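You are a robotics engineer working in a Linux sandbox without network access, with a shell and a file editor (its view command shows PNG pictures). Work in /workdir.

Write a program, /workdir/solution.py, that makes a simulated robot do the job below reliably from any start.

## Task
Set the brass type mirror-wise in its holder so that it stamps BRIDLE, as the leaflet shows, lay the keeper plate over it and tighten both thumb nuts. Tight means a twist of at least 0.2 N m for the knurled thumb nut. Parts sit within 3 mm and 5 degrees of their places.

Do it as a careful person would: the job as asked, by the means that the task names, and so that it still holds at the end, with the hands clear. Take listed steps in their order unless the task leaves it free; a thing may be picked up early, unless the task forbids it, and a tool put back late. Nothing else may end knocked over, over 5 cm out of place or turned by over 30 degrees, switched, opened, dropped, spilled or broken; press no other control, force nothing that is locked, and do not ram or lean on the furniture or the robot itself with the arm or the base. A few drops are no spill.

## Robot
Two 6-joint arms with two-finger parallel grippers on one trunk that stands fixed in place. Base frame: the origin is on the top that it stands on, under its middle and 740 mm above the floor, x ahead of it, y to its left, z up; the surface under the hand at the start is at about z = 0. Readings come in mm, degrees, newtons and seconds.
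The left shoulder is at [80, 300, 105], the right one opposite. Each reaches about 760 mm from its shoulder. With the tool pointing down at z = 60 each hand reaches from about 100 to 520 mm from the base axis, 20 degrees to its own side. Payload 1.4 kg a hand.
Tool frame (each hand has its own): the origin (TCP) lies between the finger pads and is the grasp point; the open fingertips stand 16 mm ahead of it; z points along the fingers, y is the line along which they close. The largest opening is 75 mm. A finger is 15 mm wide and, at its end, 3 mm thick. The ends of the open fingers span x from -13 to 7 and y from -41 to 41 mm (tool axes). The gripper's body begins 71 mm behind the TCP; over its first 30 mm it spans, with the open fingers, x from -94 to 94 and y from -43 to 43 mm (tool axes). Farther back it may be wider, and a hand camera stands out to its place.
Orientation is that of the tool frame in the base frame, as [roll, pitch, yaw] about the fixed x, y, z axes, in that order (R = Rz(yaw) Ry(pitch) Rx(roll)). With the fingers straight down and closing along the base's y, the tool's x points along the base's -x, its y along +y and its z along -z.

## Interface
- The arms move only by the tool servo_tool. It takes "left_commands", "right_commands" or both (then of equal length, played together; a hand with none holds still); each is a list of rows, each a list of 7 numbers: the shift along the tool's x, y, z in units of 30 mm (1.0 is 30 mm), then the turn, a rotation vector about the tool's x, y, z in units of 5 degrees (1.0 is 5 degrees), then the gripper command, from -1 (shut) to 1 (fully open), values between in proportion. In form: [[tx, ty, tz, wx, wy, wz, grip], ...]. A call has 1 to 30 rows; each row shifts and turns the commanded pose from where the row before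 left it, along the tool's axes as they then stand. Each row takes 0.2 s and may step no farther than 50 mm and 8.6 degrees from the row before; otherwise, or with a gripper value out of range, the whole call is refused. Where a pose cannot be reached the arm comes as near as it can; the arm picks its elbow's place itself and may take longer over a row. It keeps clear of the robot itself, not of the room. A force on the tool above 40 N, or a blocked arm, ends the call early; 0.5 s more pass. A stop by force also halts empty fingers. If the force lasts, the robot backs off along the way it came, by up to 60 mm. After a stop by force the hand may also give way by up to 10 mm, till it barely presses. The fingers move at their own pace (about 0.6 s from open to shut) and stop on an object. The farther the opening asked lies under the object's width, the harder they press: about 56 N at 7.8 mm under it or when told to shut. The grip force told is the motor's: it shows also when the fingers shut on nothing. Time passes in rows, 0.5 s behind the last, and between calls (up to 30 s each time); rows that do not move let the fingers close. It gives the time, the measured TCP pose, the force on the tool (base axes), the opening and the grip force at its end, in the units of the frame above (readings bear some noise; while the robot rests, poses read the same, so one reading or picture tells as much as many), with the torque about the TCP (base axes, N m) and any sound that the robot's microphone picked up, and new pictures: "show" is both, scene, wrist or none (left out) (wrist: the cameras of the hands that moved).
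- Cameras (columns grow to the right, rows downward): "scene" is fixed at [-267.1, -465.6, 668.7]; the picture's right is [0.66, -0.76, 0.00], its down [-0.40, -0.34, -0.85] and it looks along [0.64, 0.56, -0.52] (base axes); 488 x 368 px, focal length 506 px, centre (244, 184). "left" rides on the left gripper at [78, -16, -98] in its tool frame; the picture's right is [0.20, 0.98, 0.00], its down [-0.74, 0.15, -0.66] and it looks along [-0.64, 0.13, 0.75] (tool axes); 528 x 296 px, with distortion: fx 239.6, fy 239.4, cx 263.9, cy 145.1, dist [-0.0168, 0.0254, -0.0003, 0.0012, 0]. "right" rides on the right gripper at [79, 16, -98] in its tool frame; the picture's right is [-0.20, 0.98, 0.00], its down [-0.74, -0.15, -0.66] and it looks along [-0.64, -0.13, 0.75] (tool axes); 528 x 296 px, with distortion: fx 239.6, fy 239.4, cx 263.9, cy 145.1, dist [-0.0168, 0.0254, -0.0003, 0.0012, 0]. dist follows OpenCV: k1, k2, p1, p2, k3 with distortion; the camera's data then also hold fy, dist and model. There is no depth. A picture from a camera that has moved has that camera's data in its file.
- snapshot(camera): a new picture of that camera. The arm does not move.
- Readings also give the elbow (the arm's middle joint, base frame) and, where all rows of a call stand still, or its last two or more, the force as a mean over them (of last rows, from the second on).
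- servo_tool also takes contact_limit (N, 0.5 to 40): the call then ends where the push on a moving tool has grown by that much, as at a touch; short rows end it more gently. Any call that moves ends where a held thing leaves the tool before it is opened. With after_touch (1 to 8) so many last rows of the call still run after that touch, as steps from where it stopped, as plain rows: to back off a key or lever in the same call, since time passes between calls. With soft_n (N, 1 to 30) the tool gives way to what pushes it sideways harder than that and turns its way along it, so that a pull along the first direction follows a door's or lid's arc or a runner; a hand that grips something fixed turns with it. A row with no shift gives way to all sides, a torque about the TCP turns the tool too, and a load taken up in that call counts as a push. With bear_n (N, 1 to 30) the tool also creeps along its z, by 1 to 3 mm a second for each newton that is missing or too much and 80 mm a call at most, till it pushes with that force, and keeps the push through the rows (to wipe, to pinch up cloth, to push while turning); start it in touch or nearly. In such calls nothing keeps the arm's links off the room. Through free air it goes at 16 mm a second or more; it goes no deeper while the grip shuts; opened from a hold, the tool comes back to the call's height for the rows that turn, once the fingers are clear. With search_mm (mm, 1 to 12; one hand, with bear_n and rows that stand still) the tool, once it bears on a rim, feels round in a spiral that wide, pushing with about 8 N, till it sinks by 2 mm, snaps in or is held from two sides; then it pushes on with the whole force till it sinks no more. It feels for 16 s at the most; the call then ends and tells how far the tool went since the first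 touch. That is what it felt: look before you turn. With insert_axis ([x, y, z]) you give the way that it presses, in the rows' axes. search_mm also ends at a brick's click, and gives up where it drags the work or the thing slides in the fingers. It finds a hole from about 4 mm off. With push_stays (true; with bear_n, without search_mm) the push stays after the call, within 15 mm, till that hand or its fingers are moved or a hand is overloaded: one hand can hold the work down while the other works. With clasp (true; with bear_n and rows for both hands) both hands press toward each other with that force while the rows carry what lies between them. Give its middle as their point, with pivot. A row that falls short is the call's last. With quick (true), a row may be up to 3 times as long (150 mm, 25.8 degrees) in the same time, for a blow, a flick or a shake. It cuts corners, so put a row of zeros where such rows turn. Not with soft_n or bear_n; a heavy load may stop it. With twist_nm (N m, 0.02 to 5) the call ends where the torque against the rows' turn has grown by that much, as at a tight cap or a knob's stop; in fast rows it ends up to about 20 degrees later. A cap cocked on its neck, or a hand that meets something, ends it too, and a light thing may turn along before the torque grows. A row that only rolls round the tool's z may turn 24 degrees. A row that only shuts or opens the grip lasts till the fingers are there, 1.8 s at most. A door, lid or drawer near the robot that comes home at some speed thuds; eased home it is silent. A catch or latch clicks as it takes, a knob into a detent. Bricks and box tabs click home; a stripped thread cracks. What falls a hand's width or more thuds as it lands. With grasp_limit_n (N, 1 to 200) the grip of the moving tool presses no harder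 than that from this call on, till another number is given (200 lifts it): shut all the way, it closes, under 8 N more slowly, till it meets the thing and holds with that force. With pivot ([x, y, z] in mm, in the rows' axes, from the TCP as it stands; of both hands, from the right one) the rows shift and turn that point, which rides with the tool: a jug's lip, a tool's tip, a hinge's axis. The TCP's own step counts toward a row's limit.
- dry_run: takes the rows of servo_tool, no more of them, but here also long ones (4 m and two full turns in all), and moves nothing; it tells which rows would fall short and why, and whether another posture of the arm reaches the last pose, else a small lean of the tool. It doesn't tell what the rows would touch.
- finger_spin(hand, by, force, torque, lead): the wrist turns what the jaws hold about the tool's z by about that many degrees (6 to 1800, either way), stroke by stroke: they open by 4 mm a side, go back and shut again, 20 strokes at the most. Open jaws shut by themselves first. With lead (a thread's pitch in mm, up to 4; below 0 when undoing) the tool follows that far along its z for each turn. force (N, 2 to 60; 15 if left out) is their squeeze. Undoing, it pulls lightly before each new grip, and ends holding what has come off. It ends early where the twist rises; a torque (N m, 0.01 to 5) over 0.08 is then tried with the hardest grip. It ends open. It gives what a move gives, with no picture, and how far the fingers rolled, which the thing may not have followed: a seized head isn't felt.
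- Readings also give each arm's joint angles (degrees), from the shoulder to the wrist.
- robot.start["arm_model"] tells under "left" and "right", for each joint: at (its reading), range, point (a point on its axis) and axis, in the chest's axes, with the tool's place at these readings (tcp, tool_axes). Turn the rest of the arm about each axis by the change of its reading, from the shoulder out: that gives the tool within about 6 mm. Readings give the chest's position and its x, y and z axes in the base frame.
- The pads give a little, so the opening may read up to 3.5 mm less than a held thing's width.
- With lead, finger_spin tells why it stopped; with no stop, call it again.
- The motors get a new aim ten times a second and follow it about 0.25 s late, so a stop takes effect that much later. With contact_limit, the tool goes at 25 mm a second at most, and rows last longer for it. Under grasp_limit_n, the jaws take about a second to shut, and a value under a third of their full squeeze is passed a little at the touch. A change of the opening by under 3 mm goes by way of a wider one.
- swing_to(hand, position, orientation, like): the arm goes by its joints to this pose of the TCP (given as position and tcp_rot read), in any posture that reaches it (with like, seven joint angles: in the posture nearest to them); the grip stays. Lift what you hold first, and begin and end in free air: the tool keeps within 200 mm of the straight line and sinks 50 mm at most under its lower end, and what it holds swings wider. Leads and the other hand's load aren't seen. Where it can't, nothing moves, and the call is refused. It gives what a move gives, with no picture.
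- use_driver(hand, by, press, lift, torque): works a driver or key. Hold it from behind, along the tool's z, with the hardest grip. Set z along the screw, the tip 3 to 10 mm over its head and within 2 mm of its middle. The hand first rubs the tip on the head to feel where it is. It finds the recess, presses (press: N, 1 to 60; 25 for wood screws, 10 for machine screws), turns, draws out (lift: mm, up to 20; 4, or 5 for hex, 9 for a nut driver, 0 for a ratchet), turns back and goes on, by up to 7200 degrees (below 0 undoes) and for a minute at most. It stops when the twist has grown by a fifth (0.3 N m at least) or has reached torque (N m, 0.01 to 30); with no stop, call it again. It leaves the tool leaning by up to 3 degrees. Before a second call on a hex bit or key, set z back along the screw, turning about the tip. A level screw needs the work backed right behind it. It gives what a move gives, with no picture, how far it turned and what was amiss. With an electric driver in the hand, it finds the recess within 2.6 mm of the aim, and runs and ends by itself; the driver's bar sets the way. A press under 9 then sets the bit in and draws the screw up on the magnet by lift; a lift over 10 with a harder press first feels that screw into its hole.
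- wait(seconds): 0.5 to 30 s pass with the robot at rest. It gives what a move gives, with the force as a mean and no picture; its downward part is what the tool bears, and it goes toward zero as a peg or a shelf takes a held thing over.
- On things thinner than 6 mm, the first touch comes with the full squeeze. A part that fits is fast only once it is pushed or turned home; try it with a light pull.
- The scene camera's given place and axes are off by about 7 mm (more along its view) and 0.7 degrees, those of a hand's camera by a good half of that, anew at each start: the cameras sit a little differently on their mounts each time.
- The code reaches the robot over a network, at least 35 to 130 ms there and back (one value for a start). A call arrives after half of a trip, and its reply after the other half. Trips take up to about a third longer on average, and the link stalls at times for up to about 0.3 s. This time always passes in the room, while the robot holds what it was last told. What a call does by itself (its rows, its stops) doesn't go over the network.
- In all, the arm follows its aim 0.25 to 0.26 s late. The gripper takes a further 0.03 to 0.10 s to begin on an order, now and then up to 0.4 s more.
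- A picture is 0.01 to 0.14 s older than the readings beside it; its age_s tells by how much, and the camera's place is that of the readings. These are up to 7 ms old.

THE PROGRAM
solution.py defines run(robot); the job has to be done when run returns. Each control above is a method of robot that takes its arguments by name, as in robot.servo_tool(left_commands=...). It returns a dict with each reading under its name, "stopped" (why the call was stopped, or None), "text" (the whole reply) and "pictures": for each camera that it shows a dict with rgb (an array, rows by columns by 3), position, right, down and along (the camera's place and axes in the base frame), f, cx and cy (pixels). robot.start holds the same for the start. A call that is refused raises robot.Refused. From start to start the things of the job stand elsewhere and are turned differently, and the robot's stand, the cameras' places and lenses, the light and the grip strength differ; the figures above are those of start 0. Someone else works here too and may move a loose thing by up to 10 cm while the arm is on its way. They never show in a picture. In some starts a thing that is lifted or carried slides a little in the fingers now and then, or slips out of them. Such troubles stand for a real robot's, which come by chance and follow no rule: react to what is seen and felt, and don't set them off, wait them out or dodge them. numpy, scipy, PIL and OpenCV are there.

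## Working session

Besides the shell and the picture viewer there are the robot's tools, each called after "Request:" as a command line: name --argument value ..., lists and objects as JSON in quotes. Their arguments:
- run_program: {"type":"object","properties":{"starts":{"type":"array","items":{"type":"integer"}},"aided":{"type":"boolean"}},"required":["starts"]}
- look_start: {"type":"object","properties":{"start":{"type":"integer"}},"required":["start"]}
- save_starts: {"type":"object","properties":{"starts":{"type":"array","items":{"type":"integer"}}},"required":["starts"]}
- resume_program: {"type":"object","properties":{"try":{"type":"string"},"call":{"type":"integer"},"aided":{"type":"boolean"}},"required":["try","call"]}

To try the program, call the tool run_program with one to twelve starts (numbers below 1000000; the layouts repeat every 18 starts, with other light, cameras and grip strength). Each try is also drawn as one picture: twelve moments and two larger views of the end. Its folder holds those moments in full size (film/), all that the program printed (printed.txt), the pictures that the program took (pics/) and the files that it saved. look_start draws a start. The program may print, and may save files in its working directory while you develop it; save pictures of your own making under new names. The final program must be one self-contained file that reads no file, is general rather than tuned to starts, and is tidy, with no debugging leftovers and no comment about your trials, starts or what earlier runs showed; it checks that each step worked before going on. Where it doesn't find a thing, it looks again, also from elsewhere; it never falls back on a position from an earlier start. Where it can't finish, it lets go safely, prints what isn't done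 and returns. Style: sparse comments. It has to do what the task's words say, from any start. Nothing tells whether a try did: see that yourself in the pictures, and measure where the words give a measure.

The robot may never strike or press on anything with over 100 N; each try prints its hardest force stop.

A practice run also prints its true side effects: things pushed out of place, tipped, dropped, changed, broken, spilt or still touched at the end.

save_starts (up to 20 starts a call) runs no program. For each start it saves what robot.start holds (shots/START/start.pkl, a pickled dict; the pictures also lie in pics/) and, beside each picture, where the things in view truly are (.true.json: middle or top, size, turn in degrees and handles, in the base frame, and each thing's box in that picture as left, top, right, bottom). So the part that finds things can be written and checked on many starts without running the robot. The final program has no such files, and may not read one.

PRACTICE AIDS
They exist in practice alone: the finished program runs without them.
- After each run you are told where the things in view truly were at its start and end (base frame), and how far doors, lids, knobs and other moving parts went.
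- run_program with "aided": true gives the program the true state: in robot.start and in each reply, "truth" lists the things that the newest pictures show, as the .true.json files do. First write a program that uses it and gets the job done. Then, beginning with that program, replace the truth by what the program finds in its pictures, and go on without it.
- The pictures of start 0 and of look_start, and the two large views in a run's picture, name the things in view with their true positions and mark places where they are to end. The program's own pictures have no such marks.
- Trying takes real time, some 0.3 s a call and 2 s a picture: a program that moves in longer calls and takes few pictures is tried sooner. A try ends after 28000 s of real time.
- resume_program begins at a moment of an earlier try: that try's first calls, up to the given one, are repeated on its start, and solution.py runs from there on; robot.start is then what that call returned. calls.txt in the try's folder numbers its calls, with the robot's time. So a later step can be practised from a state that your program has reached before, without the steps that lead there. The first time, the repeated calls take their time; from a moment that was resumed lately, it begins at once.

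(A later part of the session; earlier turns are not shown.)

```bash
cd /workdir; cat src/c_vision.py
```

```text
# ---------------------------------------------------------------- pictures

class Lens:
    def __init__(self, picture):
        self.size = np.array(picture['rgb'].shape[1::-1])
        self.f = np.array([picture['f'], picture.get('fy', picture['f'])])
        self.centre = np.array([picture['cx'], picture['cy']]) - .5
        self.dist = np.array(picture.get('dist', np.zeros(5)), float)

    def project(self, points):
        z = np.maximum(points[..., 2], 1)
        x, y = points[..., 0] / z, points[..., 1] / z
        r = np.minimum(x * x + y * y, 2)
        k1, k2, p1, p2, k3 = self.dist
        gain = 1 + r * (k1 + r * (k2 + r * k3))
        u = x * gain + 2 * p1 * x * y + p2 * (r + 2 * x * x)
        v = y * gain + 2 * p2 * x * y + p1 * (r + 2 * y * y)
        return np.clip(np.stack([u, v], -1) * self.f + self.centre, -5000, 5000)

    def ray(self, uv):
        K = np.array([[self.f[0], 0, self.centre[0]], [0, self.f[1], self.centre[1]], [0, 0, 1]])
        return np.r_[cv2.undistortPoints(np.array(uv, float).reshape(1, 1, 2), K, self.dist).ravel(), 1]

    def blank(self):
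        return np.zeros(self.size[::-1], np.uint8)

    def fill(self, mask, points):
        hull = cv2.convexHull(np.round(self.project(points)).astype(np.int32))
        return cv2.fillConvexPoly(mask, hull, 1)

    def silhouette(self, shape, M):
        mask = self.blank()
        for lo, hi in shape.boxes:
            points = carry(M, grid(*np.linspace(lo, hi, 2 + int(max(hi - lo) // 30)).T))
            points = points[points[:, 2] > .4 * norm(points, axis=1)]
            if len(points):
                self.fill(mask, points)
        return mask

    def hand_mask(self, mount, opening, margin):
        mask, to_camera = self.blank(), inv(mount)
        for side, sections in itertools.product((1, -1), (FINGER[:4], FINGER[3:])):
            self.fill(mask, carry(to_camera, finger_points(opening, side, sections)))
        self.fill(mask, carry(to_camera, grid((-94, 8), (-45, 45), (-69, -85))))
        self.fill(mask, carry(to_camera, grid((-94, -50), (-55, 55), (-62, -85))))
        return grown(mask, margin)

    def sees(self, points, mask, border=2):
        uv = self.project(points)
        inside = (points[..., 2] > 30) & (uv > border).all(-1) & (uv < self.size - 1 - border).all(-1)
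        i = np.clip(np.round(uv), 0, self.size - 1).astype(int)
        return inside & (mask[i[..., 1], i[..., 0]] == 0)


def grown(mask, pixels):
    return cv2.dilate(mask, cv2.getStructuringElement(cv2.MORPH_ELLIPSE, (2 * pixels + 1,) * 2))


def sample(image, uv):
    uv = uv.astype(np.float32)
    return cv2.remap(image, uv[..., 0], uv[..., 1], cv2.INTER_LINEAR, borderMode=cv2.BORDER_REPLICATE)


class View(Lens):
    """One picture, with its pixels sorted by colour against that of the board's wood."""

    def __init__(self, picture):
        super().__init__(picture)
        rgb = picture['rgb'].astype(np.float32)
        self.image = np.sqrt(rgb / 255 + .01)
        self.light = rgb[..., :2].mean(2)
        red, green, blue = np.moveaxis(cv2.GaussianBlur(rgb, (0, 0), .8) + 8, 2, 0)
        warmth, yellow = np.log(red / blue), np.log(green / blue)
        wood = (warmth > .3) & (warmth < 1) & (yellow > .6 * warmth)
        if wood.sum() < 2000:
            wood = green >= np.median(green)
        wood &= green >= np.percentile(green[wood], 50)
        warmth, yellow = warmth - np.median(warmth[wood]), yellow - np.median(yellow[wood])
        self.shade = green / np.median(green[wood])
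        self.grey = warmth < -.2
        self.brass = (yellow > .27) & (warmth > .3)
        self.wood = (np.abs(warmth - .03) < .2) & (yellow > -.12) & (self.shade > .45)
        self.mask = self.blank()
        self.tensors = {}

    def tensor(self, blur):
        if blur not in self.tensors:
            soft = cv2.GaussianBlur(self.image, (0, 0), .6)
            gx, gy = cv2.Sobel(soft, -1, 1, 0) / 8, cv2.Sobel(soft, -1, 0, 1) / 8
            t = np.dstack([(gx * gx).sum(2), (gx * gy).sum(2), (gy * gy).sum(2)])
            t /= (t[..., :1] + t[..., 2:] + .025 ** 2)
            self.tensors[blur] = cv2.GaussianBlur(t, (0, 0), blur)
        return self.tensors[blur]

    def edge_offsets(self, uv, normal, reach):
        """Distance along each normal to the likeliest edge, and how clear that edge is."""
        s = np.arange(-reach - 1, reach + 1.01, .25)
        tangent = normal[:, ::-1] * (1, -1)
        across = uv[:, None] + s[:, None] * normal[:, None]
        profile = sum(sample(self.image, across + k * tangent[:, None]) for k in (-1, 0, 1)) / 3
        slope, s = norm(profile[:, 6:] - profile[:, :-6], axis=2), s[4:-4]
        peak = (slope[:, 1:-1] >= slope[:, :-2]) & (slope[:, 1:-1] > slope[:, 2:])
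        score = peak * np.minimum(slope[:, 1:-1], .25) * np.exp(-.5 * (s / (.6 * reach)) ** 2)
        best, rows = score.argmax(1), np.arange(len(uv))
        a, b, c = (slope[rows, best + k] for k in range(3))
        fraction = np.clip(.5 * (a - c) / np.minimum(a - 2 * b + c, -1e-9), -1, 1)
        return s[best] + .25 * fraction, np.clip((b - .03) / .1, 0, 1) * (score.max(1) > 0)

    def face(self, M, xs=FACE_X, ys=FACE_Y):
        """A block's lettered face seen square on, and which of it is in sight."""
        x, y = np.meshgrid(xs, ys)
        points = carry(M, np.dstack([x, y, np.full_like(x, FACE_HEIGHT)]))
        return sample(self.light, self.project(points)), self.sees(points, self.mask)


class Fit:
    """Fits a shape's edges to a picture. M takes the shape to the camera; cov is M's prior, in the shape's frame."""

    def __init__(self, view, shape, M, cov, blockers=()):
        self.view, self.shape, self.prior, self.blockers = view, shape, M, blockers
        self.cov = cov + 1e-6 * np.eye(6)
        self.M, self.support, self.count = M, 0.0, 0

    def edges(self, M):
        """Visible samples: pixel, normal, and pixel motion for each freedom of the pose."""
        rows = self.shape.outline(inv(M)[:3, 3])
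        points = carry(M, rows[:, :3])
        keep = self.view.sees(points, self.view.mask)
        for shape, N in self.blockers:
            if keep.any():
                back = inv(N)
                keep[keep] = ~shape.hides(carry(back, points[keep]), back[:3, 3], .8)
        rows, points = rows[keep], points[keep]
        uv = self.view.project(points)
        tangent = self.view.project(points + .5 * rows[:, 3:] @ M[:3, :3].T) - uv
        length = norm(tangent, axis=1)
        normal = tangent[:, ::-1] * (-1, 1) / (length[:, None] + 1e-9)
        slope = np.zeros((len(uv), 2, 3))
        slope[:, 0, 0] = slope[:, 1, 1] = 1
        slope[:, :, 2] = -points[:, :2] / points[:, 2:]
        slope = slope * (self.view.f[0] / points[:, 2])[:, None, None] @ M[:3, :3]
        motion = np.concatenate([slope, np.radians(np.cross(rows[:, None, :3], slope))], 2)
        keep = length * points[:, 2] / self.view.f[0] > .12
        return uv[keep], normal[keep], motion[keep]

    def search(self, M, cov, seed):
        """Cross-entropy search for the pose whose edges best match the picture's."""
        rng = np.random.default_rng(seed)
        for _ in range(7):
            uv, normal, motion = self.edges(M)
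            if len(uv) < 12:
                break
            some = rng.permutation(len(uv))[:160]
            uv, normal, motion = uv[some], normal[some], motion[some]
            draws = rng.standard_normal((1200, 6)) @ np.linalg.cholesky(cov + 1e-6 * np.eye(6)).T
            moved = np.einsum('nij,hj->hni', motion, draws)
            spread = (moved * normal).sum(2).std()
            if spread < 1.0:
                break
            t = sample(self.view.tensor(3.0 if spread > 7 else 1.6 if spread > 3 else .8), uv + moved)
            nx, ny = normal.T
            score = ((t[..., 0] - t[..., 2]) * (nx * nx - ny * ny) + 4 * t[..., 1] * nx * ny).mean(1)
            best = draws[np.argsort(-score)[:14]]
            mean = np.average(best, 0, 1 / np.arange(1, 15))
            M, cov = M @ twist(mean), .7 * np.cov((best - mean).T) + .06 * cov
        return M

    def refine(self, M, reaches=(4, 3, 2, 2, 1.5, 1.5)):
        stiffness = np.linalg.inv(self.cov)
        self.support = self.count = 0
        for reach in reaches:
            uv, normal, motion = self.edges(M)
            if len(uv) < 12:
                self.support = self.count = 0
                return self
            offset, clear = self.view.edge_offsets(uv, normal, reach)
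            J, away, step = np.einsum('ni,nij->nj', normal, motion), twist_of(inv(self.prior) @ M), np.zeros(6)
            for _ in range(3):
                weight = clear / (1 + ((offset - J @ step) / (reach / 3)) ** 2)
                step = np.linalg.solve(J.T @ (J * weight[:, None]) + stiffness,
                                       J.T @ (weight * offset) - stiffness @ away)
            M, miss = M @ twist(step), offset - J @ step
            self.M, self.count = M, len(uv)
            self.support = np.mean(np.minimum(1, 2 * clear) * np.exp(-(miss / .9) ** 2))
            Q, self.A = np.linalg.qr(J * np.sqrt(weight)[:, None])
            self.b = Q.T @ (np.sqrt(weight) * miss)
        away = twist_of(inv(self.prior) @ M)
        self.surprise = away @ stiffness @ away
        return self

    def best(self, tries=2):
        """Refines from the prior and, unless that fits well, from searches round it; keeps the best outcome."""
        outcomes = []
        for seed in range(tries + 1):
            start = self.search(self.prior, self.cov, seed) if seed else self.prior
            if (seed == 0 or start is not self.prior) and self.refine(start).count:
                outcomes.append((self.support - .003 * min(self.surprise, 30), dict(vars(self))))
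                if self.support > .85:
                    break
        if outcomes:
            vars(self).update(max(outcomes, key=lambda outcome: outcome[0])[1])
        return self


def read_letter(view, M):
    """Match of each letter with a block's face, upright and upside down; empty if too little of it is in sight."""
    face, seen = view.face(M)
    if seen.mean() < .55 or inv(M)[2, 3] - FACE_HEIGHT < .5 * norm(M[:3, 3]):
        return {}
    face = face[seen] - face[seen].mean()
    scores = {}
    for name, template in TEMPLATES.items():
        for spin, t in ((0, template), (180, template[::-1, ::-1])):
            t = t[seen] - t[seen].mean()
            scores[name, spin] = face @ t / (norm(face) * norm(t) + 1e-6)
    return scores


def find_letter(view, M, span=20, yaws=range(0, 360, 10)):
    """Searches the plane round an upright block's pose for lettered faces: (score, letter, pose), best first."""
    half = round(span / FACE_PITCH)
    xs, ys = np.arange(-13 - half, 14 + half) * FACE_PITCH, np.arange(-14 - half, 15 + half) * FACE_PITCH
    best = {}
    for yaw in yaws:
        N = M @ pose(R=rot('z', yaw))
        face, seen = view.face(N, xs, ys)
        shape = TEMPLATES['B'].shape
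        whole = cv2.matchTemplate(seen.astype(np.float32), np.ones(shape, np.float32), cv2.TM_CCORR) > .93 * np.prod(shape)
        for name, template in TEMPLATES.items():
            match = cv2.matchTemplate(face, template, cv2.TM_CCOEFF_NORMED) * whole
            _, score, _, (i, j) = cv2.minMaxLoc(match)
            if score > best.get(name, (0,))[0]:
                best[name] = score, name, N @ pose(((i - half) * FACE_PITCH, (j - half) * FACE_PITCH, 0))
    return sorted(best.values(), key=lambda found: -found[0])


def outline_match(view, M, blob):
    """How well a block's brass sides cover a blob when laid over its middle, and the pixels they had to move."""
    brass, face = view.silhouette(PLAIN_BLOCK, M), view.blank()
    if inv(M)[2, 3] > FACE_HEIGHT:
        view.fill(face, carry(M, grid((-10, 10), (-11, 11), (32,))))
    rows, columns = np.nonzero(brass & ~face)
    if not len(rows):
        return 0, np.zeros(2)
    shift = np.round(np.mean(np.nonzero(blob), 1) - (rows.mean(), columns.mean())).astype(int)
    brass, counts = np.roll(brass, shift, (0, 1)) > 0, np.roll(face, shift, (0, 1)) == 0
    return (brass & blob & counts).sum() / ((brass | blob) & counts).sum(), shift[::-1]


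def find_slab(view, camera, mask, height, inside, outside, yaws, cell=2.5):
    """Searches a level plane for grey patches inside and none outside, each (x0, x1, y0, y1): (score, pose)."""
    xs, ys = np.arange(60, 720, cell), np.arange(-420, 640, cell)
    x, y = np.meshgrid(xs, ys)
    points = carry(inv(camera), np.dstack([x, y, np.full_like(x, height)]))
    seen = view.sees(points, mask) & (points[..., 2] < 520)
    vote = (2 * sample(view.grey.astype(np.float32), view.project(points)) - 1) * seen
    half = int(np.abs(outside).max() * 1.1 / cell)
    offsets = np.dstack(np.meshgrid(*[np.arange(-half, half + 1) * cell] * 2))
    best = 0.0, None
    for yaw in yaws:
        u, v = np.moveaxis(offsets @ rot('z', yaw)[:2, :2], 2, 0)
        kernel = np.zeros(u.shape, np.float32)
        for sign, patches in ((1, inside), (-1, outside)):
            for x0, x1, y0, y1 in patches:
                patch = (u >= x0) & (u <= x1) & (v >= y0) & (v <= y1)
                kernel += sign * patch / (2 * patch.sum() * len(patches))
        _, score, _, (i, j) = cv2.minMaxLoc(cv2.filter2D(vote.astype(np.float32), -1, kernel, borderType=cv2.BORDER_CONSTANT))
        if score > best[0]:
            best = score, flat(xs[i], ys[j], height, yaw)
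    return best


def blobs(mask, least):
    n, labels, stats, centres = cv2.connectedComponentsWithStats(mask.astype(np.uint8))
    found = [(labels == i, stats[i, cv2.CC_STAT_AREA], centres[i]) for i in range(1, n)
             if stats[i, cv2.CC_STAT_AREA] >= least]
    return sorted(found, key=lambda blob: -blob[1])
```

```bash
cd /workdir; cat src/d_world.py
```

```text
# ---------------------------------------------------------------- what is known of the table

FIT_FLOOR = np.diag(np.array([.25, .25, .35, .4, .4, .4]) ** 2)
WORK_AREA = (90, 620), (-380, 620)
SLABS = {
    'plate': (PLATE, BOARD + PLATE_REST, 7, [(-110, -68, -19, 19), (68, 110, -19, 19)],
              [(-110, 110, 32, 44), (-110, 110, -44, -32), (124, 136, -20, 20), (-136, -124, -20, 20), (-50, 50, -5, 5)]),
    'holder': (HOLDER, BOARD, 15, [(-112, -65, -24, 24), (-60, 60, -24, 24), (65, 112, -24, 24)],
               [(-110, 110, 42, 54), (-110, 110, -54, -42), (130, 142, -24, 24), (-142, -130, -24, 24)]),
}


def resting(shift, angle):
    return np.array([shift, shift, .3, .2, .2, angle])


class Thing:
    """While an arm holds it, its pose is in that arm's tool frame."""

    def __init__(self, name, shape, where, slot):
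        self.name, self.shape, self.pose, self.slot = name, shape, where, slot
        self.hand, self.seen, self.misses = None, -1, 0
        self.title = f'the {name} block' if name in LETTERS else f'the {name}'
        self.small = norm(shape.hi - shape.lo) < 100

    def where(self):
        return self.hand.tool @ self.pose if self.hand else self.pose

    def centre(self):
        return carry(self.where(), self.shape.centre)


class World:
    def __init__(self):
        self.arms, self.things, self.hints, self.vacated, self.glimpses = [], [], [], [], {}
        self.cov = np.zeros((0, 0))
        self.pictures = 0

    def extend(self, doubt):
        n = len(self.cov)
        self.cov = np.pad(self.cov, (0, len(doubt)))
        slot = np.arange(n, n + len(doubt))
        self.cov[slot, slot] = doubt ** 2
        return slot

    def add(self, name, shape, where, doubt):
        self.things.append(Thing(name, shape, where, self.extend(doubt)))
        return self.things[-1]

    def all(self, name):
        return [thing for thing in self.things if thing.name == name]

    def get(self, name):
        return next(iter(self.all(name)), None)

    def sure(self, name):
        return [thing for thing in self.all(name) if not thing.misses]

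    def forget(self, thing):
        self.things.remove(thing)
        if thing.slot[-1] == len(self.cov) - 1:
            self.cov = self.cov[:-6, :-6]

    def lose(self, thing):
        spot = np.r_[thing.centre()[:2], BOARD + 10]
        self.forget(thing)
        self.hints.insert(0, (thing.name, spot))
        self.vacated.append(spot)

    def miss(self, thing):
        thing.misses += 1
        self.vacated.append(thing.centre())

    def inland(self, spots):
        """How far spots lie inside the edge of the work board, to which the holder is fixed."""
        return (BOARD_SIZE - np.abs(carry(inv(self.get('holder').pose), spots)[..., :2] - BOARD_CENTRE)).min(-1)

    def ground(self, spots):
        return BOARD * (self.inland(spots) > 0)

    def hint(self, kind, spot):
        if all(norm(spot - other) > 25 for _, other in self.hints):
            self.hints.append((kind, spot))

    def adopt(self, thing):
        """A newly found thing takes the place of the hints at it and of its former self."""
        self.hints = [hint for hint in self.hints if thing.shape.distance(carry(inv(thing.pose), [hint[1]]))[0] > 18]
        alike = self.all(thing.name)
        if len(alike) > (2 if thing.name in ('nut', 'block') else 1):
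            self.forget(max(alike[:-1], key=lambda other: (other.misses, -other.seen)))

    def loosen(self, thing, doubt):
        self.cov[thing.slot, thing.slot] += np.asarray(doubt) ** 2

    def relocate(self, thing, where, doubt, hand=None):
        self.cov[thing.slot, :] = self.cov[:, thing.slot] = 0
        thing.pose, thing.hand, thing.misses = where, hand, 0
        self.loosen(thing, doubt)

    def travelled(self, arm, angle):
        """The local play of an arm is forgotten as its joints move."""
        kept, slot = np.exp(-angle / 25), arm.slot[PLAY]
        change = np.zeros(len(arm.slot))
        change[PLAY] = (kept - 1) * arm.model.errors[PLAY]
        arm.model = arm.model.changed(change)
        self.cov[slot, :] *= kept
        self.cov[:, slot] *= kept
        self.cov[slot, slot] += (1 - kept ** 2) * ARM_DOUBT[PLAY] ** 2

    def expect(self, arm, thing, slopes):
        """A thing's pose in the camera and its slopes over the state; without a thing, the hand's own."""
        H = np.zeros((6, len(self.cov)))
        if thing is None or thing.hand:
            M = inv(arm.model.mount) @ (thing.pose if thing else np.eye(4))
            H[:, arm.slot[MOUNT]] = -adjoint(inv(M))
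        else:
            M = inv(arm.camera) @ thing.pose
            H[:, arm.slot] = -adjoint(inv(M)) @ slopes
        if thing:
            H[:, thing.slot] = np.kron(np.eye(2), thing.pose[:3, :3].T)
        return M, H

    def absorb(self, arm, thing, fit, slopes, floor=FIT_FLOOR):
        noise, total = 2 * np.eye(6) + fit.A @ floor @ fit.A.T, np.zeros(len(self.cov))
        for _ in range(2):
            M, H = self.expect(arm, thing, slopes)
            H = fit.A @ H
            gain = np.linalg.solve(H @ self.cov @ H.T + noise, H @ self.cov).T
            step = gain @ (fit.b - fit.A @ twist_of(inv(fit.M) @ M) + H @ total) - total
            total += step
            for each in self.arms:
                each.model = each.model.changed(step[each.slot])
            for each in self.things:
                d = step[each.slot]
                each.pose = pose(each.pose[:3, 3] + d[:3], turn(d[3:]) @ each.pose[:3, :3])
        self.cov -= gain @ H @ self.cov
        self.cov = (self.cov + self.cov.T) / 2


class Sighting:
    """One picture taken in: known things are followed, and what they leave unexplained is searched."""

    def __init__(self, world, arm, picture):
        self.world, self.arm, self.view = world, arm, View(picture)
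        self.slopes = arm.model.camera_slopes(arm.q)
        world.pictures += 1
        if arm.finger_fits < 3 and arm.opening > 35 and not arm.held:
            self.fit_fingers()
        self.view.mask = self.view.hand_mask(arm.model.mount, arm.opening, 3 if arm.finger_fits else 20)
        for thing in sorted(world.things, key=self.rank):
            if thing.hand in (None, arm):
                self.follow(thing)
        for name in SLABS:
            if not world.sure(name):
                self.find_slab(name)
        if world.get('holder') and not world.sure('leaflet'):
            self.find_leaflet()
        self.searched = bool(world.get('holder') and world.get('leaflet'))
        if self.searched:
            world.hints = [hint for hint in world.hints if not arm.in_sight(arm.camera, hint[1][None], self.view.mask, 360)]
            self.find_blocks()
            self.find_nuts()
        arm.sightings += any(thing.seen == world.pictures for thing in world.things)

    def rank(self, thing):
        return not thing.hand, thing.name != 'holder', thing.name == 'leaflet', norm(thing.centre() - self.arm.camera[:3, 3])

    def relative(self, thing):
        return self.world.expect(self.arm, thing, self.slopes)[0]

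    def blockers(self, thing):
        return [(other.shape, self.relative(other)) for other in self.world.things
                if other is not thing and other.name != 'leaflet' and other.hand in (None, self.arm)
                and not other.misses and self.may_hide(other, thing, self.arm.camera[:3, 3])]

    def fit(self, thing, slack=(0,) * 6):
        M, H = self.world.expect(self.arm, thing, self.slopes)
        cov = H @ self.world.cov @ H.T + (H[:, thing.slot] * np.square(slack)) @ H[:, thing.slot].T + FIT_FLOOR
        return Fit(self.view, thing.shape, M, cov, self.blockers(thing)).best()

    @staticmethod
    def may_hide(near, far, eye):
        a, b = near.centre() - eye, far.centre() - eye
        size_a, size_b = (norm(thing.shape.hi - thing.shape.lo) / 2 for thing in (near, far))
        return norm(a) - size_a < norm(b) + size_b and norm(a / norm(a) - b / norm(b)) < size_a / norm(a) + size_b / norm(b)

    def accept(self, thing, fit):
        self.world.absorb(self.arm, thing, fit, self.slopes)
        thing.seen, thing.misses = self.world.pictures, 0

    def fit_fingers(self):
        M, H = self.world.expect(self.arm, None, self.slopes)
        cov, view = H @ self.world.cov @ H.T, self.view
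        plain, view.image = view.image, np.log(view.image) / 2
        fit = Fit(view, finger_shape(self.arm.opening), M, cov).best(3)
        view.image, view.tensors = plain, {}
        if fit.support > .6:
            self.world.absorb(self.arm, None, fit, self.slopes, FIT_FLOOR / 2)
            self.arm.finger_fits += 1

    def exposure(self, thing):
        """The share of a thing that should be in sight."""
        points = carry(self.relative(thing), thing.shape.points)
        seen = self.view.sees(points, self.view.mask) & (norm(points, axis=1) < (380 if thing.small else 480))
        for shape, N in self.blockers(thing):
            seen &= ~shape.hides(carry(inv(N), points), inv(N)[:3, 3], 0)
        return seen.mean()

    def credible(self, thing, fit, new=False):
        if fit.count < 25 or fit.support < (.62 if new else .55 if thing.small else .45):
            return False
        if thing.name == 'nut' and not thing.hand:
            return self.nut_colours(fit.M)
        if thing.name in LETTERS and not thing.hand:
            scores = read_letter(self.view, fit.M)
            if not scores:
                return not new
            rival = max(score for (letter, _), score in scores.items() if letter != thing.name)
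            return scores[thing.name, 0] > (max(.78, rival + .08) if new else max(.5, rival - .05))
        return True

    def follow(self, thing):
        exposure = self.exposure(thing)
        if exposure < (.12 if not thing.small else .2 if thing.hand else .4):
            return
        fit = self.fit(thing)
        if not self.credible(thing, fit) or fit.support < .7 and thing.small:
            slack = (5, 2, 5, 3, 12, 3) if thing.hand else resting(6, 10 if thing.small else 2)
            wider = self.fit(thing, slack)
            if wider.support > max(fit.support + .1, .6) and self.credible(thing, wider):
                self.world.loosen(thing, slack)
                fit = wider
        if self.credible(thing, fit):
            self.accept(thing, fit)
        elif exposure > (.75 if thing.small else .4) and (not thing.small or norm(fit.prior[:3, 3]) < 300):
            self.world.miss(thing)
            if thing.misses > 1 and thing.small and not thing.hand:
                self.world.forget(thing)

    def try_new(self, name, shape, where, doubt):
        """Adds a thing if the picture bears it out."""
        thing = self.world.add(name, shape, where, doubt)
        fit = self.fit(thing)
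        if self.credible(thing, fit, True):
            self.accept(thing, fit)
            self.world.adopt(thing)
            return thing
        self.world.forget(thing)

    def covered(self, things, margin):
        mask = self.view.mask.copy()
        for thing in things:
            if thing.hand in (None, self.arm):
                mask |= self.view.silhouette(thing.shape, self.relative(thing))
        return grown(mask, margin) > 0

    def find_slab(self, name):
        shape, foot, height, inside, outside = SLABS[name]
        known = self.covered([thing for thing in self.world.things if not thing.misses], 2)
        score, where = find_slab(self.view, self.arm.camera, known, foot + height, inside, outside, range(-180, 0, 4))
        if score > .72 and self.try_new(name, shape, raised(where, -height), resting(12, 4)):
            return
        if score > self.world.glimpses.get(name, (.45,))[0]:
            self.world.glimpses[name] = score, where

    def find_leaflet(self):
        for end in (1, -1):
            def mirrored(patches):
                return [(*sorted((end * x0, end * x1)), y0, y1) for x0, x1, y0, y1 in patches]
            score, corner = find_slab(self.view, self.arm.camera, self.view.mask, BOARD + 2,
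                                      mirrored([(-30, -4, 3, 14), (-130, -60, 3, 14), (-110, -50, 70, 100)]),
                                      mirrored([(-110, 0, -18, -4), (8, 34, -4, 10)]), range(-130, -49, 4))
            if score > .8:
                where = raised(corner, -1) @ pose((-210 * end, 0, 0), rot('x', LEAFLET_LEAN))
                if self.try_new('leaflet', LEAFLET, where, np.array([8, 8, .5, .3, .5, 3])):
                    return

    def on_level(self, uv, height):
        way = self.arm.camera[:3, :3] @ self.view.ray(uv)
        return self.arm.camera[:3, 3] + way * (height - self.arm.camera[2, 3]) / min(way[2], -1e-3)

    def spots(self, mask, height):
        """Blobs of a mask: each with its spot at that height over the ground and its size in square millimetres."""
        for blob, area, centre in blobs(mask, 30):
            spot = self.on_level(centre, self.world.ground(self.on_level(centre, BOARD + height)) + height)
            distance = norm(spot - self.arm.camera[:3, 3])
            if distance < 430 and all(lo < v < hi for v, (lo, hi) in zip(spot, WORK_AREA)):
                yield blob, spot, area * (distance / self.view.f[0]) ** 2 / norm(self.view.ray(centre)) ** 3

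    def find_blocks(self):
        known = self.covered([thing for thing in self.world.things if not thing.misses and thing.name != 'holder'], 3)
        brass = cv2.morphologyEx((self.view.brass & ~known).astype(np.uint8), cv2.MORPH_CLOSE, np.ones((5, 5)))
        for blob, spot, size in self.spots(brass, 15):
            if size > 150 and not self.find_upright(spot) and not self.find_lying(blob, spot, known):
                self.world.hint('block', spot)

    def find_upright(self, spot):
        camera = self.arm.camera
        for score, letter, M in find_letter(self.view, inv(camera) @ flat(*spot[:2], spot[2] - 15, 0))[:2]:
            former = self.world.get(letter)
            if score > .65 and not (former and (former.hand or former.seen == self.world.pictures)):
                if self.try_new(letter, BLOCKS[letter], camera @ M, resting(2, 5)):
                    return True
        return False

    def find_lying(self, blob, spot, known):
        """Tries the ways a block can rest against a blob that is wholly in sight."""
        back, around = inv(self.arm.camera), grown(blob.astype(np.uint8), 2) > 0
        if norm(carry(back, spot)) > 290 or (around & np.pad(known[1:-1, 1:-1], 1, constant_values=True)).any():
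            return False
        middle, options = self.view.project(carry(back, spot)), []
        for rest, yaw in itertools.product(BLOCK_RESTS, range(0, 360, 15)):
            where = flat(*spot[:2], spot[2] - 15, yaw) @ rest
            match, shift = outline_match(self.view, back @ where, blob)
            options.append((match, shifted(where, self.on_level(middle + shift, spot[2]) - spot)))
        fitted = []
        for _, where in sorted(options, key=lambda option: -option[0])[:6]:
            axes = np.kron(np.eye(2), where[:3, :3].T)
            fit = Fit(self.view, PLAIN_BLOCK, back @ where, axes * np.square([3, 3, 2, 2, 2, 8]) @ axes.T).best()
            fitted.append((fit.support + outline_match(self.view, fit.M, blob)[0], self.arm.camera @ fit.M, where))
        score, found, where = max(fitted, key=lambda option: option[0])
        if score < 1.4 or where[2, 2] > .5:
            return False
        spin = turn_of(found @ inv(where))[2]
        where = swung(shifted(where, np.r_[(found - where)[:2, 3], 0]), rot('z', spin), found[:3, 3])
        return self.try_new('block', PLAIN_BLOCK, where, np.array([3, 3, 1, 1.5, 1.5, 4]))

    def nut_colours(self, M):
        uv = self.view.project(carry(M, ring(0, 11.5, 8.5, 16)[:, :3]))[None]
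        return np.mean((sample(self.view.shade, uv) < .5) & (sample(self.view.grey.astype(np.uint8), uv) > 0)) > .7

    def find_nuts(self):
        known = self.covered([thing for thing in self.world.things if not thing.misses], 4)
        dark = (self.view.grey & (self.view.shade < .45) & ~known).astype(np.uint8)
        for blob, spot, size in self.spots(cv2.morphologyEx(dark, cv2.MORPH_OPEN, np.ones((3, 3))), 7):
            if 120 < size < 1000 and len(self.world.sure('nut')) < 2:
                around = grown(blob.astype(np.uint8), 8) > grown(blob.astype(np.uint8), 4)
                found = self.try_new('nut', NUT, flat(*spot[:2], spot[2] - 7, 0), resting(4, .1))
                if not found and self.view.wood[around].mean() > .5:
                    self.world.hint('nut', spot)
```

```bash
cd /workdir; cat src/e_arm.py
```

```text
# ---------------------------------------------------------------- arms

TRAVEL_HEIGHT, SIDE_WALL, UNSEEN_BEYOND = 62.0, 690.0, 460.0
UNKNOWN = Shape([line((0, 0, 0), (0, 0, 9))], [box(20, 20, 0, 44)])
RANDOM = np.random.default_rng(1)


class Arm:
    def __init__(self, robot, world, side):
        self.robot, self.world, self.side, self.name = robot, world, side, 'left' if side > 0 else 'right'
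        self.slot, self.grip, self.held = world.extend(ARM_DOUBT), 1.0, None
        self.finger_fits = self.sightings = self.width = 0
        world.arms.append(self)
        picture = robot.start['pictures'][self.name]
        u, _, v = np.linalg.svd(np.array([picture['right'], picture['down'], picture['along']]).T)
        reading = self.reading_in(robot.start)
        self.lens, self.q = Lens(picture), inverse(reading, side)
        self.model = Calibration(side, inv(reading) @ pose(picture['position'], u @ v), np.zeros(len(ARM_DOUBT)))
        self.read(robot.start)
        self.aim = self.reading

    def reading_in(self, reply):
        roll, pitch, yaw = reply[self.name + '_tcp_rot']
        return pose(reply[self.name + '_position'], rot('z', yaw) @ rot('y', pitch) @ rot('x', roll))

    def read(self, reply):
        self.reading = self.reading_in(reply)
        self.opening, self.force = reply[self.name + '_gripper_width'], np.array(reply[self.name + '_contact_force'])
        self.moment = np.array(reply[self.name + '_moment'])
        q = inverse(self.reading, self.side)
        if q is not None:
            self.world.travelled(self, np.abs(q - self.q).max())
            self.q = q

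    @property
    def tool(self):
        return self.model.tool(self.q)

    @property
    def camera(self):
        return self.model.camera(self.q)

    # ---- room to move

    def outline(self, T, opening, load):
        points = hand_points(round(opening))
        return carry(T, points if load is None else np.r_[points, load])

    @property
    def load(self):
        return carry(self.held.pose, self.held.shape.points) if self.held else None

    def lowest(self, T):
        return self.outline(T, self.opening, self.load)[:, 2].min()

    def clearance(self, q, opening, load=None, skip=()):
        """Least distance, up to 20, of the fingers and their load from everything known; the arm's bulk counts wider."""
        fine, balls = self.outline(self.model.tool(q), opening, load), self.balls(q)
        points, radii = np.r_[fine, balls[:, :3]], np.r_[np.zeros(len(fine)), balls[:, 3] + 5]
        other = next(arm for arm in self.world.arms if arm is not self)
        far = np.r_[other.balls(other.q), [(*other.tool[:3, 3], 60)]]
        gaps = [20, (balls[:, 2] - balls[:, 3]).min() - BOARD - 5, (SIDE_WALL - np.abs(points[:, 1]) - radii).min(),
                (norm(balls[:, None, :3] - far[:, :3], axis=2) - balls[:, 3:] - far[:, 3]).min() - 30,
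                (POLE.distance(points[::-1][:len(balls) + 40]) - radii[::-1][:len(balls) + 40]).min() - 10]
        if not self.world.get('leaflet'):
            gaps.append((UNSEEN_BEYOND + .45 * points[:, 2] - points[:, 0] - radii).min())
        low = points[:, 2] - radii < 85
        obstacles = [(thing.shape, thing.pose) for thing in self.world.things if not thing.hand and thing not in skip]
        obstacles += [(UNKNOWN, flat(*spot[:2], 0, 0)) for _, spot in self.world.hints]
        for shape, where in obstacles:
            near = low & (norm(points - where[:3, 3], axis=1) - radii < norm(shape.hi) + 20) | (shape is LEAFLET)
            if near.any():
                gaps.append((shape.distance(carry(inv(where), points[near])) - radii[near]).min() - 6 * (shape is LEAFLET))
        return min(gaps)

    def balls(self, q):
        balls = arm_balls(q + self.model.offsets(q), self.side)
        return np.c_[carry(self.model.base, balls[:, :3]), balls[:, 3]]

    def above(self, T, load):
        return raised(T, max(0, TRAVEL_HEIGHT + 2 - self.outline(T, 20, load)[:, 2].min()))

    def can_work(self, T, opening, load, skip, room=2.5, margin=5.0):
        """Whether the hand can come straight down to T."""
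        top, hand = self.above(T, load), self.outline(T, opening, None)
        if (hand[:, 2] < self.world.ground(hand) + 1).any():
            return False
        for height in (0, top[2, 3] - T[2, 3], 18):
            q = self.model.joints(raised(T, height), margin)
            if q is None or self.clearance(q, opening, load, skip) < room:
                return False
        return True

    def route(self, goal):
        """Joint steps to the goal, bowed upward or aside as far as it takes to pass over everything."""
        floor = min(TRAVEL_HEIGHT - 6, self.lowest(self.tool) - 1, self.lowest(self.model.tool(goal)) - 1)
        room = min(6, *(self.clearance(q, self.opening, self.load) - 1 for q in (self.q, goal)))
        bows = [(0, -lift, fold, 0, 0, 0) for lift, fold in ((0, 0), (3, 0), (6, 0), (10, 4), (18, 14), (28, 26))]
        for bow in bows + list(RANDOM.normal((0, -15, 10, 0, 0, 0), (15, 12, 15, 15, 15, 5), (25, 6))):
            s = np.linspace(0, 1, 3 + int(np.abs(goal - self.q).max() / 5))[1:, None]
            path = self.q + s * (goal - self.q) + np.sin(np.pi * s) * bow
            if all(in_range(q, 1) and self.lowest(self.model.tool(q)) > floor for q in path[:-1]):
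                if all(self.clearance(q, self.opening, self.load) > room for q in path[:-1]):
                    return path
        return None

    # ---- moving

    def play(self, poses, rest=0, start=None, **options):
        """Leads the hand through poses, as the readings have them, from where it is. Tells why it was stopped."""
        poses = [self.reading if start is None else start, *poses]
        steps = [twist_of(inv(a) @ b) for a, b in zip(poses, poses[1:])] + [np.zeros(6)] * rest
        rows = [[*map(float, step / (30, 30, 30, 5, 5, 5)), float(self.grip)] for step in steps]
        self.aim = poses[-1]
        for first in range(0, len(rows), 30):
            last = first + 30 >= len(rows)
            wanted = {name: value for name, value in options.items() if last or name != 'show'}
            if self.call('servo_tool', **{self.name + '_commands': rows[first:first + 30]}, **wanted):
                return self.reply['stopped']
        return None

    def call(self, control, **arguments):
        self.reply = getattr(self.robot, control)(**arguments)
        for arm in self.world.arms:
            arm.read(self.reply)
        if self.held and self.opening < self.width - 8:
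            thing, self.held = self.held, None
            self.world.lose(thing)
            self.set_opening(self.width + 8)
            raise Setback(f'{thing.title} slipped out of the hand')
        return self.reply['stopped']

    def poses_along(self, path, stride=36.0, swing=7.0):
        """Poses at even steps along a path of joints."""
        path = np.r_[[self.q], path]
        poses = [forward(q, self.side) for q in path]
        steps = np.array([twist_of(inv(a) @ b) for a, b in zip(poses, poses[1:])])
        length = np.r_[0, np.cumsum(np.maximum(norm(steps[:, :3], axis=1) / stride, norm(steps[:, 3:], axis=1) / swing) + 1e-6)]
        marks = np.linspace(0, length[-1], 1 + int(np.ceil(length[-1])))[1:]
        return [forward(q, self.side) for q in np.array([np.interp(marks, length, joint) for joint in path.T]).T]

    def travel(self, goal):
        self.rise()
        for _ in range(3):
            path = self.route(goal)
            if path is None:
                raise Setback(f'the {self.name} arm has no free way')
            if self.play(self.poses_along(path), 1):
                raise Setback(f'the {self.name} arm was stopped: {self.reply["stopped"]}')
            if np.abs(self.q - goal).max() < 5:
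                return

    def line(self, start, T, stride):
        """Read poses that lead the true tool straight to T."""
        q = self.model.joints(T, 0.5)
        if q is None:
            raise Setback(f'the {self.name} arm cannot reach')
        d = twist_of(inv(start) @ forward(q, self.side))
        n = int(np.ceil(max(norm(d[:3]) / stride, norm(d[3:]) / 5, 1e-3)))
        return [start @ twist(d * (i + 1) / n) for i in range(n)]

    def move(self, T, stride=20.0, **options):
        return self.play(self.line(self.reading, T, stride), **options)

    def press(self, targets, stride=3.0, **options):
        """Leads the aim on from where it was left; the soft joints turn what the hand lags behind into force."""
        poses = [self.aim]
        for T in targets:
            poses += self.line(poses[-1], T, stride)
        return self.play(poses[1:], start=self.aim, **options)

    def ease(self, share=.65):
        self.play([self.aim @ twist(share * twist_of(inv(self.aim) @ self.reading))], 1, self.aim)

    def error(self, T):
        """What the true tool lacks to T, in the base's axes."""
        return np.r_[T[:3, 3] - self.tool[:3, 3], turn_of(T @ inv(self.tool))]

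    def settle(self, T, shift, angle, tries=5):
        """The joints stick, so the hand is nudged until it is near enough."""
        for _ in range(tries):
            error = self.error(T)
            if norm(error[:2]) < shift and abs(error[2]) < 1.5 * shift and norm(error[3:]) < angle:
                return True
            self.move(T)
        return False

    def lower(self, T, limit=22):
        """Comes down to T, and tells whether nothing was in the way."""
        for _ in range(3):
            before = self.tool[2, 3]
            if not self.move(T, 5, contact_limit=limit):
                return True
            if before - self.tool[2, 3] < 2:
                break
        return self.error(T)[2] > -3

    def rise(self):
        for _ in range(4):
            missing = TRAVEL_HEIGHT - self.lowest(self.tool)
            if missing < 4:
                return
            for lift in (missing + 2, missing / 2):
                if self.model.joints(raised(self.tool, lift), 1) is not None:
                    self.move(raised(self.tool, lift))
                    break
            else:
                self.play(self.poses_along([self.q - (0, min(missing / 6 + 1, 8), 0, 0, 0, 0)], 15))

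    def set_opening(self, opening, rest=3, **options):
        """Without rest, the fingers get there during the next move."""
        self.grip, self.opening = np.clip(opening / 37.5 - 1, -1, 1), opening
        return self.play([], rest, self.aim, **options)

    def parked(self):
        return np.abs(self.q - Q_PARK).max() < 8

    def park(self):
        if not self.parked():
            self.travel(Q_PARK)

    # ---- looking

    def look(self):
        self.play([], 1, self.aim, show='wrist')
        return Sighting(self.world, self, self.reply['pictures'][self.name])

    def in_sight(self, camera, points, mask, reach, facing=UP):
        away = camera[:3, 3] - points
        distance = norm(away, axis=1)
        return self.lens.sees(carry(inv(camera), points), mask, 18) & (distance < reach) & (away @ facing > .58 * distance)

    def viewpoint(self, points, reach, facing=UP):
        """Joints from which the camera sees the most of these points, with the number seen."""
        mask, found = self.lens.hand_mask(self.model.mount, self.opening, 16), []
        for target in points[RANDOM.integers(len(points), size=700)]:
            azimuth = np.degrees(np.arctan2(*(target - arm_base(self.side))[1::-1]))
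            lean, roll, spin, across, up, far = RANDOM.uniform((-15, -35, -110, -.6, -.45, .55), (40, 35, 110, .6, .1, .95))
            R = rot('z', azimuth) @ rot('y', -lean) @ rot('x', roll) @ rot('z', spin) @ DOWN
            ray = np.array([across, up, 1])
            T = pose(target - R @ carry(self.model.mount, ray / norm(ray) * far * reach), R)
            q = self.model.joints(T, 5)
            if q is not None and self.lowest(T) > TRAVEL_HEIGHT + (0 if self.sightings > 2 else 25):
                seen = self.in_sight(T @ self.model.mount, points, mask, reach, facing).sum()
                found.append((seen * (1 - np.abs(q - self.q).max() / 900), seen, q))
        for _, seen, q in sorted(found, key=lambda entry: -entry[0])[:60]:
            if seen and self.clearance(q, self.opening, self.load) > 10:
                return seen, q
        return 0, None
```

```bash
cd /workdir; cat src/f_job.py
```

```text
# ---------------------------------------------------------------- finding things

class Scout:
    def __init__(self, robot):
        self.world = World()
        self.arms = [Arm(robot, self.world, side) for side in (1, -1)]
        self.cells = grid(np.arange(120, 590, 25), np.arange(-340, 600, 25), (BOARD + 15,))
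        self.unseen, self.bare = np.ones(len(self.cells), bool), np.zeros(len(self.cells), bool)
        for arm in self.arms:
            Sighting(self.world, arm, robot.start['pictures'][arm.name])

    def use(self, arm):
        for other in self.arms:
            if other is not arm:
                other.park()
        return arm

    def look(self, arm):
        sighting = arm.look()
        view = sighting.view
        if sighting.searched:
            seen = arm.in_sight(arm.camera, self.cells, grown(view.mask, 12), 350)
            patch = self.cells[:, None] + np.r_[ring(0, -15, 28, 8)[:, :3], [(0, 0, -15)]]
            wood = sample(view.wood.astype(np.uint8), view.project(carry(inv(arm.camera), patch)))
            self.unseen &= ~seen
            self.bare |= seen & wood.all(1)
        return sighting

    def look_at(self, points, reach, facing=UP, arms=None):
        """Takes a picture of as many of the points as one arm can see."""
        options = [(*arm.viewpoint(points, reach, facing), arm) for arm in arms or self.arms]
        seen, q, arm = max(options, key=lambda option: option[0] * (1 if option[2].parked() else 1.3))
        if not seen:
            return None
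        self.use(arm).travel(q)
        return self.look(arm)

    def find_slab(self, name, guess):
        for attempt in range(10):
            if self.world.sure(name):
                return self.world.get(name)
            where = shifted(guess, RANDOM.normal(0, (8 * attempt, 15 * attempt, 0)))
            if attempt % 2:
                _, where = self.world.glimpses.pop(name, (0, where))
            self.world.glimpses.pop(name, None)
            self.look_at(carry(where, grid(np.linspace(-140, 140, 9), (-50, 0, 50), (0,))), 380)
        raise Setback(f'the {name} was not found')

    def find_plate(self):
        former = self.world.get('plate')
        return self.find_slab('plate', former.where() if former else self.world.get('holder').pose @ flat(0, -110, 0, 0))

    def find_leaflet(self):
        for attempt in range(8):
            if self.world.sure('leaflet'):
                return
            end = self.world.get('holder').pose @ flat(210 if attempt % 2 else -210, 0, 0, 0)
            self.look_at(carry(end, grid(np.linspace(-120, 120, 7), (100, 140, 200), (0,))), 430)
        raise Setback('the leaflet was not found')

    def search(self, what, found, last_resort=lambda: False):
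        """Looks at the hints and at what is unseen of the table, and then over all of it again."""
        visited = []
        for _ in range(40):
            if found():
                return
            while self.world.vacated:
                self.unseen |= norm((self.cells - self.world.vacated.pop())[:, :2], axis=1) < 125
            self.unseen &= LEAFLET.distance(carry(inv(self.world.get('leaflet').pose), self.cells)) > 15
            hints = [spot for _, spot in self.world.hints if sum(norm(spot - other) < 30 for other in visited) < 2]
            if hints and self.unseen.mean() < .25:
                visited.append(hints[0])
                self.look_at(hints[0] + grid((-22, 22), (-22, 22), (-12, 18)), 260)
            elif self.unseen.sum() < 5 or not self.look_at(self.cells[self.unseen], 340):
                if not last_resort():
                    self.unseen[:] = True
                visited = []
        raise Setback(f'{what} was not found')

    def survey(self):
        for arm in self.arms:
            arm.set_opening(0)
        self.find_slab('holder', flat(420, 110, BOARD, -90))
        self.find_leaflet()
        self.find_plate()
        self.search('the board', lambda: self.unseen.mean() < .2)


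# ---------------------------------------------------------------- handling things

LEANS = (0, 10, -10, 20, -20, 30, -30, 40, -40)
SLOTS = dict(zip(WORD, (51.3, 31.1, 10.9, -9.3, -29.5, -50.6)))


class Grasp:
    """The tool's pose on a part: fingers round its upright axis, leaning about the line along which they close."""

    def __init__(self, yaw, lean, width, depth, cost=0):
        R = rot('z', yaw) @ rot('y', lean) @ DOWN
        T = pose(-R @ (0, 0, 10), R)
        self.pose = raised(T, depth - carry(T, hand_points(20))[:, 2].min())
        self.width, self.cost = width, abs(lean) + cost


def grasps_of(thing):
    if thing.name == 'plate':
        grasps = [Grasp(yaw, lean, 46, 0.0) for yaw in (0, 180) for lean in LEANS[:5]]
    elif thing.name == 'nut':
        grasps = [Grasp(yaw, lean, 26, 2.5) for yaw in range(0, 360, 30) for lean in LEANS]
    else:
        grasps = [Grasp(yaw, lean, 22, 14.5) for yaw in (0, 180) for lean in LEANS]
        grasps += [Grasp(yaw, lean, 20, 12.5, 5) for yaw in (90, 270) for lean in LEANS]
    return sorted(grasps, key=lambda grasp: grasp.cost)


def righting_grasps(block):
    """Grasps of a lying block that lean toward its head, each with how it rests when the hand leans the other way."""
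    up, floor = block.pose[2, :3], carry(block.pose, block.shape.points)[:, 2].min()
    tilt = np.degrees(np.arccos(np.clip(up[2], -1, 1)))
    yaws, width = ((0, 180), 22) if abs(up[0]) > .7 else ((90, 270), 20)
    for (lean, back), yaw, sign in itertools.product(((38, 40), (33, 40), (38, 33), (27, 40)), yaws, (1, -1)):
        grasp = Grasp(yaw, sign * (tilt - lean), width, 0)
        grasp.pose[:3, 3] = (0, 0, 21.5 if width == 22 else 17) - grasp.pose[:3, :3] @ (0, 0, 10)
        if abs((block.pose @ grasp.pose)[2, 2] + np.cos(np.radians(lean))) < .05:
            lowest = carry(block.pose @ grasp.pose, hand_points(width + 18))[:, 2].min()
            grasp.pose[:3, 3] += up * max(0, floor + 3 - lowest)
            rest = pose(R=turn(-sign * (tilt - lean - back) * grasp.pose[:3, 1]))
            yield grasp, raised(rest, -carry(rest, block.shape.points)[:, 2].min())


class Handler(Scout):
    def can_take(self, arm, thing, where, grasp, **limits):
        return arm.can_work(where @ grasp.pose, grasp.width + 18, None, [thing], **limits)

    def can_set(self, arm, thing, where, grip, width, final, **limits):
        """Whether the hand, holding the thing by grip, can set it down there and let go."""
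        T, load = where @ grip, carry(inv(grip), thing.shape.points)
        if not final:
            return arm.can_work(T, width + 14, load, [thing], room=limits.pop('room', 8), **limits)
        top = arm.above(T, load)
        joints = [arm.model.joints(each, limits.get('margin', 5)) for each in (T, top)]
        return all(q is not None for q in joints) and all(
            arm.clearance(joints[0], opening, None, [thing] + [self.world.get('holder')] * (thing.name == 'plate'))
            > limits.get('room', 1) for opening in (width, width + 8))

    def final_grasps(self, thing, places):
        return [(arm, grasp) for grasp in grasps_of(thing) for arm in self.arms
                if any(self.can_set(arm, thing, place, grasp.pose, grasp.width, True) for place in places)]

    def free_spots(self, thing, arms):
        """Spots on the bare board, the handiest for these arms first."""
        spots = self.cells[self.bare & (self.world.inland(self.cells) > 45)]
        for other in self.world.things:
            if other is not thing:
                spots = spots[other.shape.distance(carry(inv(other.where()), spots)) > 45]
        for _, hint in self.world.hints:
            spots = spots[norm(spots - hint, axis=1) > 60]
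        reaches = np.array([norm(spots - arm_base(arm.side), axis=1) for arm in arms])
        return spots[np.argsort(np.abs(reaches - 330).max(0) + .25 * norm(spots - thing.centre(), axis=1))]

    def resting_place(self, thing, arm, grip, width, rest=np.eye(4)):
        for spot, yaw in itertools.product(self.free_spots(thing, [arm])[:60:3], range(0, 360, 30)):
            where = flat(*spot[:2], BOARD, yaw) @ rest
            if self.can_set(arm, thing, where, grip, width, False, room=4, margin=8):
                return where
        return None

    def waypoints(self, thing, source, finals):
        """Poses on the board from which the thing can be taken to its place, with the cost of that grasp."""
        for spot in self.free_spots(thing, [source, finals[0][0]])[:12]:
            for yaw in range(0, 360, 30) if thing.name != 'nut' else (0,):
                where = flat(*spot[:2], BOARD, yaw)
                cost = next((grasp.cost for arm, grasp in finals[:24]
                             if self.can_take(arm, thing, where, grasp, room=6, margin=12)), None)
                if cost is not None:
                    yield cost, where

    def best_waypoint(self, thing, arm, grip, width, finals):
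        options = []
        for cost, where in self.waypoints(thing, arm, finals):
            for yaw in range(0, 360, 30) if thing.name == 'nut' else (0,):
                if self.can_set(arm, thing, where @ flat(0, 0, 0, yaw), grip, width, False, margin=8):
                    options.append((cost, where @ flat(0, 0, 0, yaw)))
                    break
            if options and (options[-1][0] <= finals[0][1].cost or len(options) > 8):
                break
        return min(options, key=lambda option: option[0])[1] if options else None

    def choose_grasp(self, thing, places):
        finals = self.final_grasps(thing, places)
        if not finals:
            raise Setback(f'no hand can reach the place of {thing.title}')
        for arm, grasp in finals:
            if self.can_take(arm, thing, thing.pose, grasp):
                return arm, grasp
        options = [(arm, grasp) for grasp in grasps_of(thing) for arm in self.arms]
        for room in (5, 2.5, 1):
            for arm, grasp in options:
                if self.can_take(arm, thing, thing.pose, grasp, room=room):
                    if self.best_waypoint(thing, arm, grasp.pose, grasp.width, finals) is not None:
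                        return arm, grasp
        raise Setback(f'no hand can take {thing.title}')

    def hover(self, arm, T):
        q = arm.model.joints(arm.above(T, arm.load), 1)
        if q is None:
            raise Setback(f'the {arm.name} arm cannot reach')
        self.use(arm).travel(q)
        self.look(arm)

    def pick(self, thing, arm, grasp):
        """Takes a thing up; tells whether it was still as the grasp was planned."""
        self.use(arm).rise()
        arm.set_opening(grasp.width + 18, 0)
        self.hover(arm, thing.pose @ grasp.pose)
        if thing.seen != self.world.pictures:
            self.world.miss(thing)
        if thing.misses or not self.can_take(arm, thing, thing.pose, grasp, room=.5, margin=2):
            return False
        T = thing.pose @ grasp.pose
        arm.settle(arm.above(T, None), 2.5, 2)
        if not arm.lower(raised(T, 5)):
            raise Setback(f'something was in the way of {thing.title}')
        arm.settle(T, 1.2, 1.5)
        in_hand = inv(arm.tool) @ thing.pose
        arm.set_opening(0, 4)
        if abs(arm.opening - grasp.width + 1.5) > 3.5:
            self.world.loosen(thing, resting(8, 15))
            arm.set_opening(grasp.width + 18)
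            raise Setback(f'{thing.title} was not caught')
        self.world.relocate(thing, self.squared(in_hand, grasp), (1.5, .4, 1.5, .8, 2, .8), arm)
        arm.held, arm.width = thing, grasp.width
        arm.rise()
        return True

    @staticmethod
    def squared(in_hand, grasp):
        """The jaws centre a thing and turn it square to them."""
        planned = inv(grasp.pose)
        slip = turn_of(in_hand @ grasp.pose)[1]
        return pose((in_hand[0, 3], planned[1, 3], in_hand[2, 3]), rot('y', slip) @ planned[:3, :3])

    def release(self, arm, where, doubt, gap=14):
        thing, arm.held = arm.held, None
        self.world.relocate(thing, where, doubt)
        arm.set_opening(arm.width + gap)
        arm.rise()

    def set_aside(self, arm, where):
        thing = arm.held
        self.hover(arm, where @ inv(thing.pose))
        if not self.can_set(arm, thing, where, inv(thing.pose), arm.width, False, room=1, margin=1):
            raise Setback(f'something was in the way of setting {thing.title} down')
        T = where @ inv(thing.pose)
        arm.lower(raised(T, 6))
        arm.settle(raised(T, 4), 3, 1.2)
        arm.lower(raised(arm.tool, -arm.lowest(arm.tool) + BOARD - 2), 14)
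        arm.ease()
        now = thing.where()
        self.release(arm, flat(*now[:2, 3], BOARD, heading(now)), resting(2, 3))

    def stand_up(self):
        """Rolls a lying block back toward its foot; tells whether there was one."""
        if not self.world.sure('block'):
            return False
        block = max(self.world.sure('block'), key=lambda other: other.seen)
        arms = sorted(self.arms, key=lambda arm: norm(block.centre() - arm_base(arm.side)))
        for room, (grasp, rest), arm in itertools.product((4, 1.5), list(righting_grasps(block)), arms):
            if self.can_take(arm, block, block.pose, grasp, room=room):
                where = self.resting_place(block, arm, grasp.pose, grasp.width, rest)
                if where is not None:
                    if self.pick(block, arm, grasp):
                        self.set_aside(arm, where)
                        self.world.lose(block)
                    return True
        raise Setback('no hand can take the block that lies on its side')

    def fetch(self, locate, places):
        """Gets a thing into a hand that can set it at one of the places, by way of the board if need be."""
        for _ in range(8):
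            thing = locate()
            if not thing.hand and not self.pick(thing, *self.choose_grasp(thing, places())):
                continue
            arm = thing.hand
            for place in places():
                if self.can_set(arm, thing, place, inv(thing.pose), arm.width, True, room=-.5, margin=2):
                    return arm, place
            where = self.best_waypoint(thing, arm, inv(thing.pose), arm.width, self.final_grasps(thing, places()))
            if where is None:
                raise Setback(f'there is no room to set {thing.title} down')
            self.set_aside(arm, where)
        raise Setback(f'{thing.title} could not be brought to its place')
```

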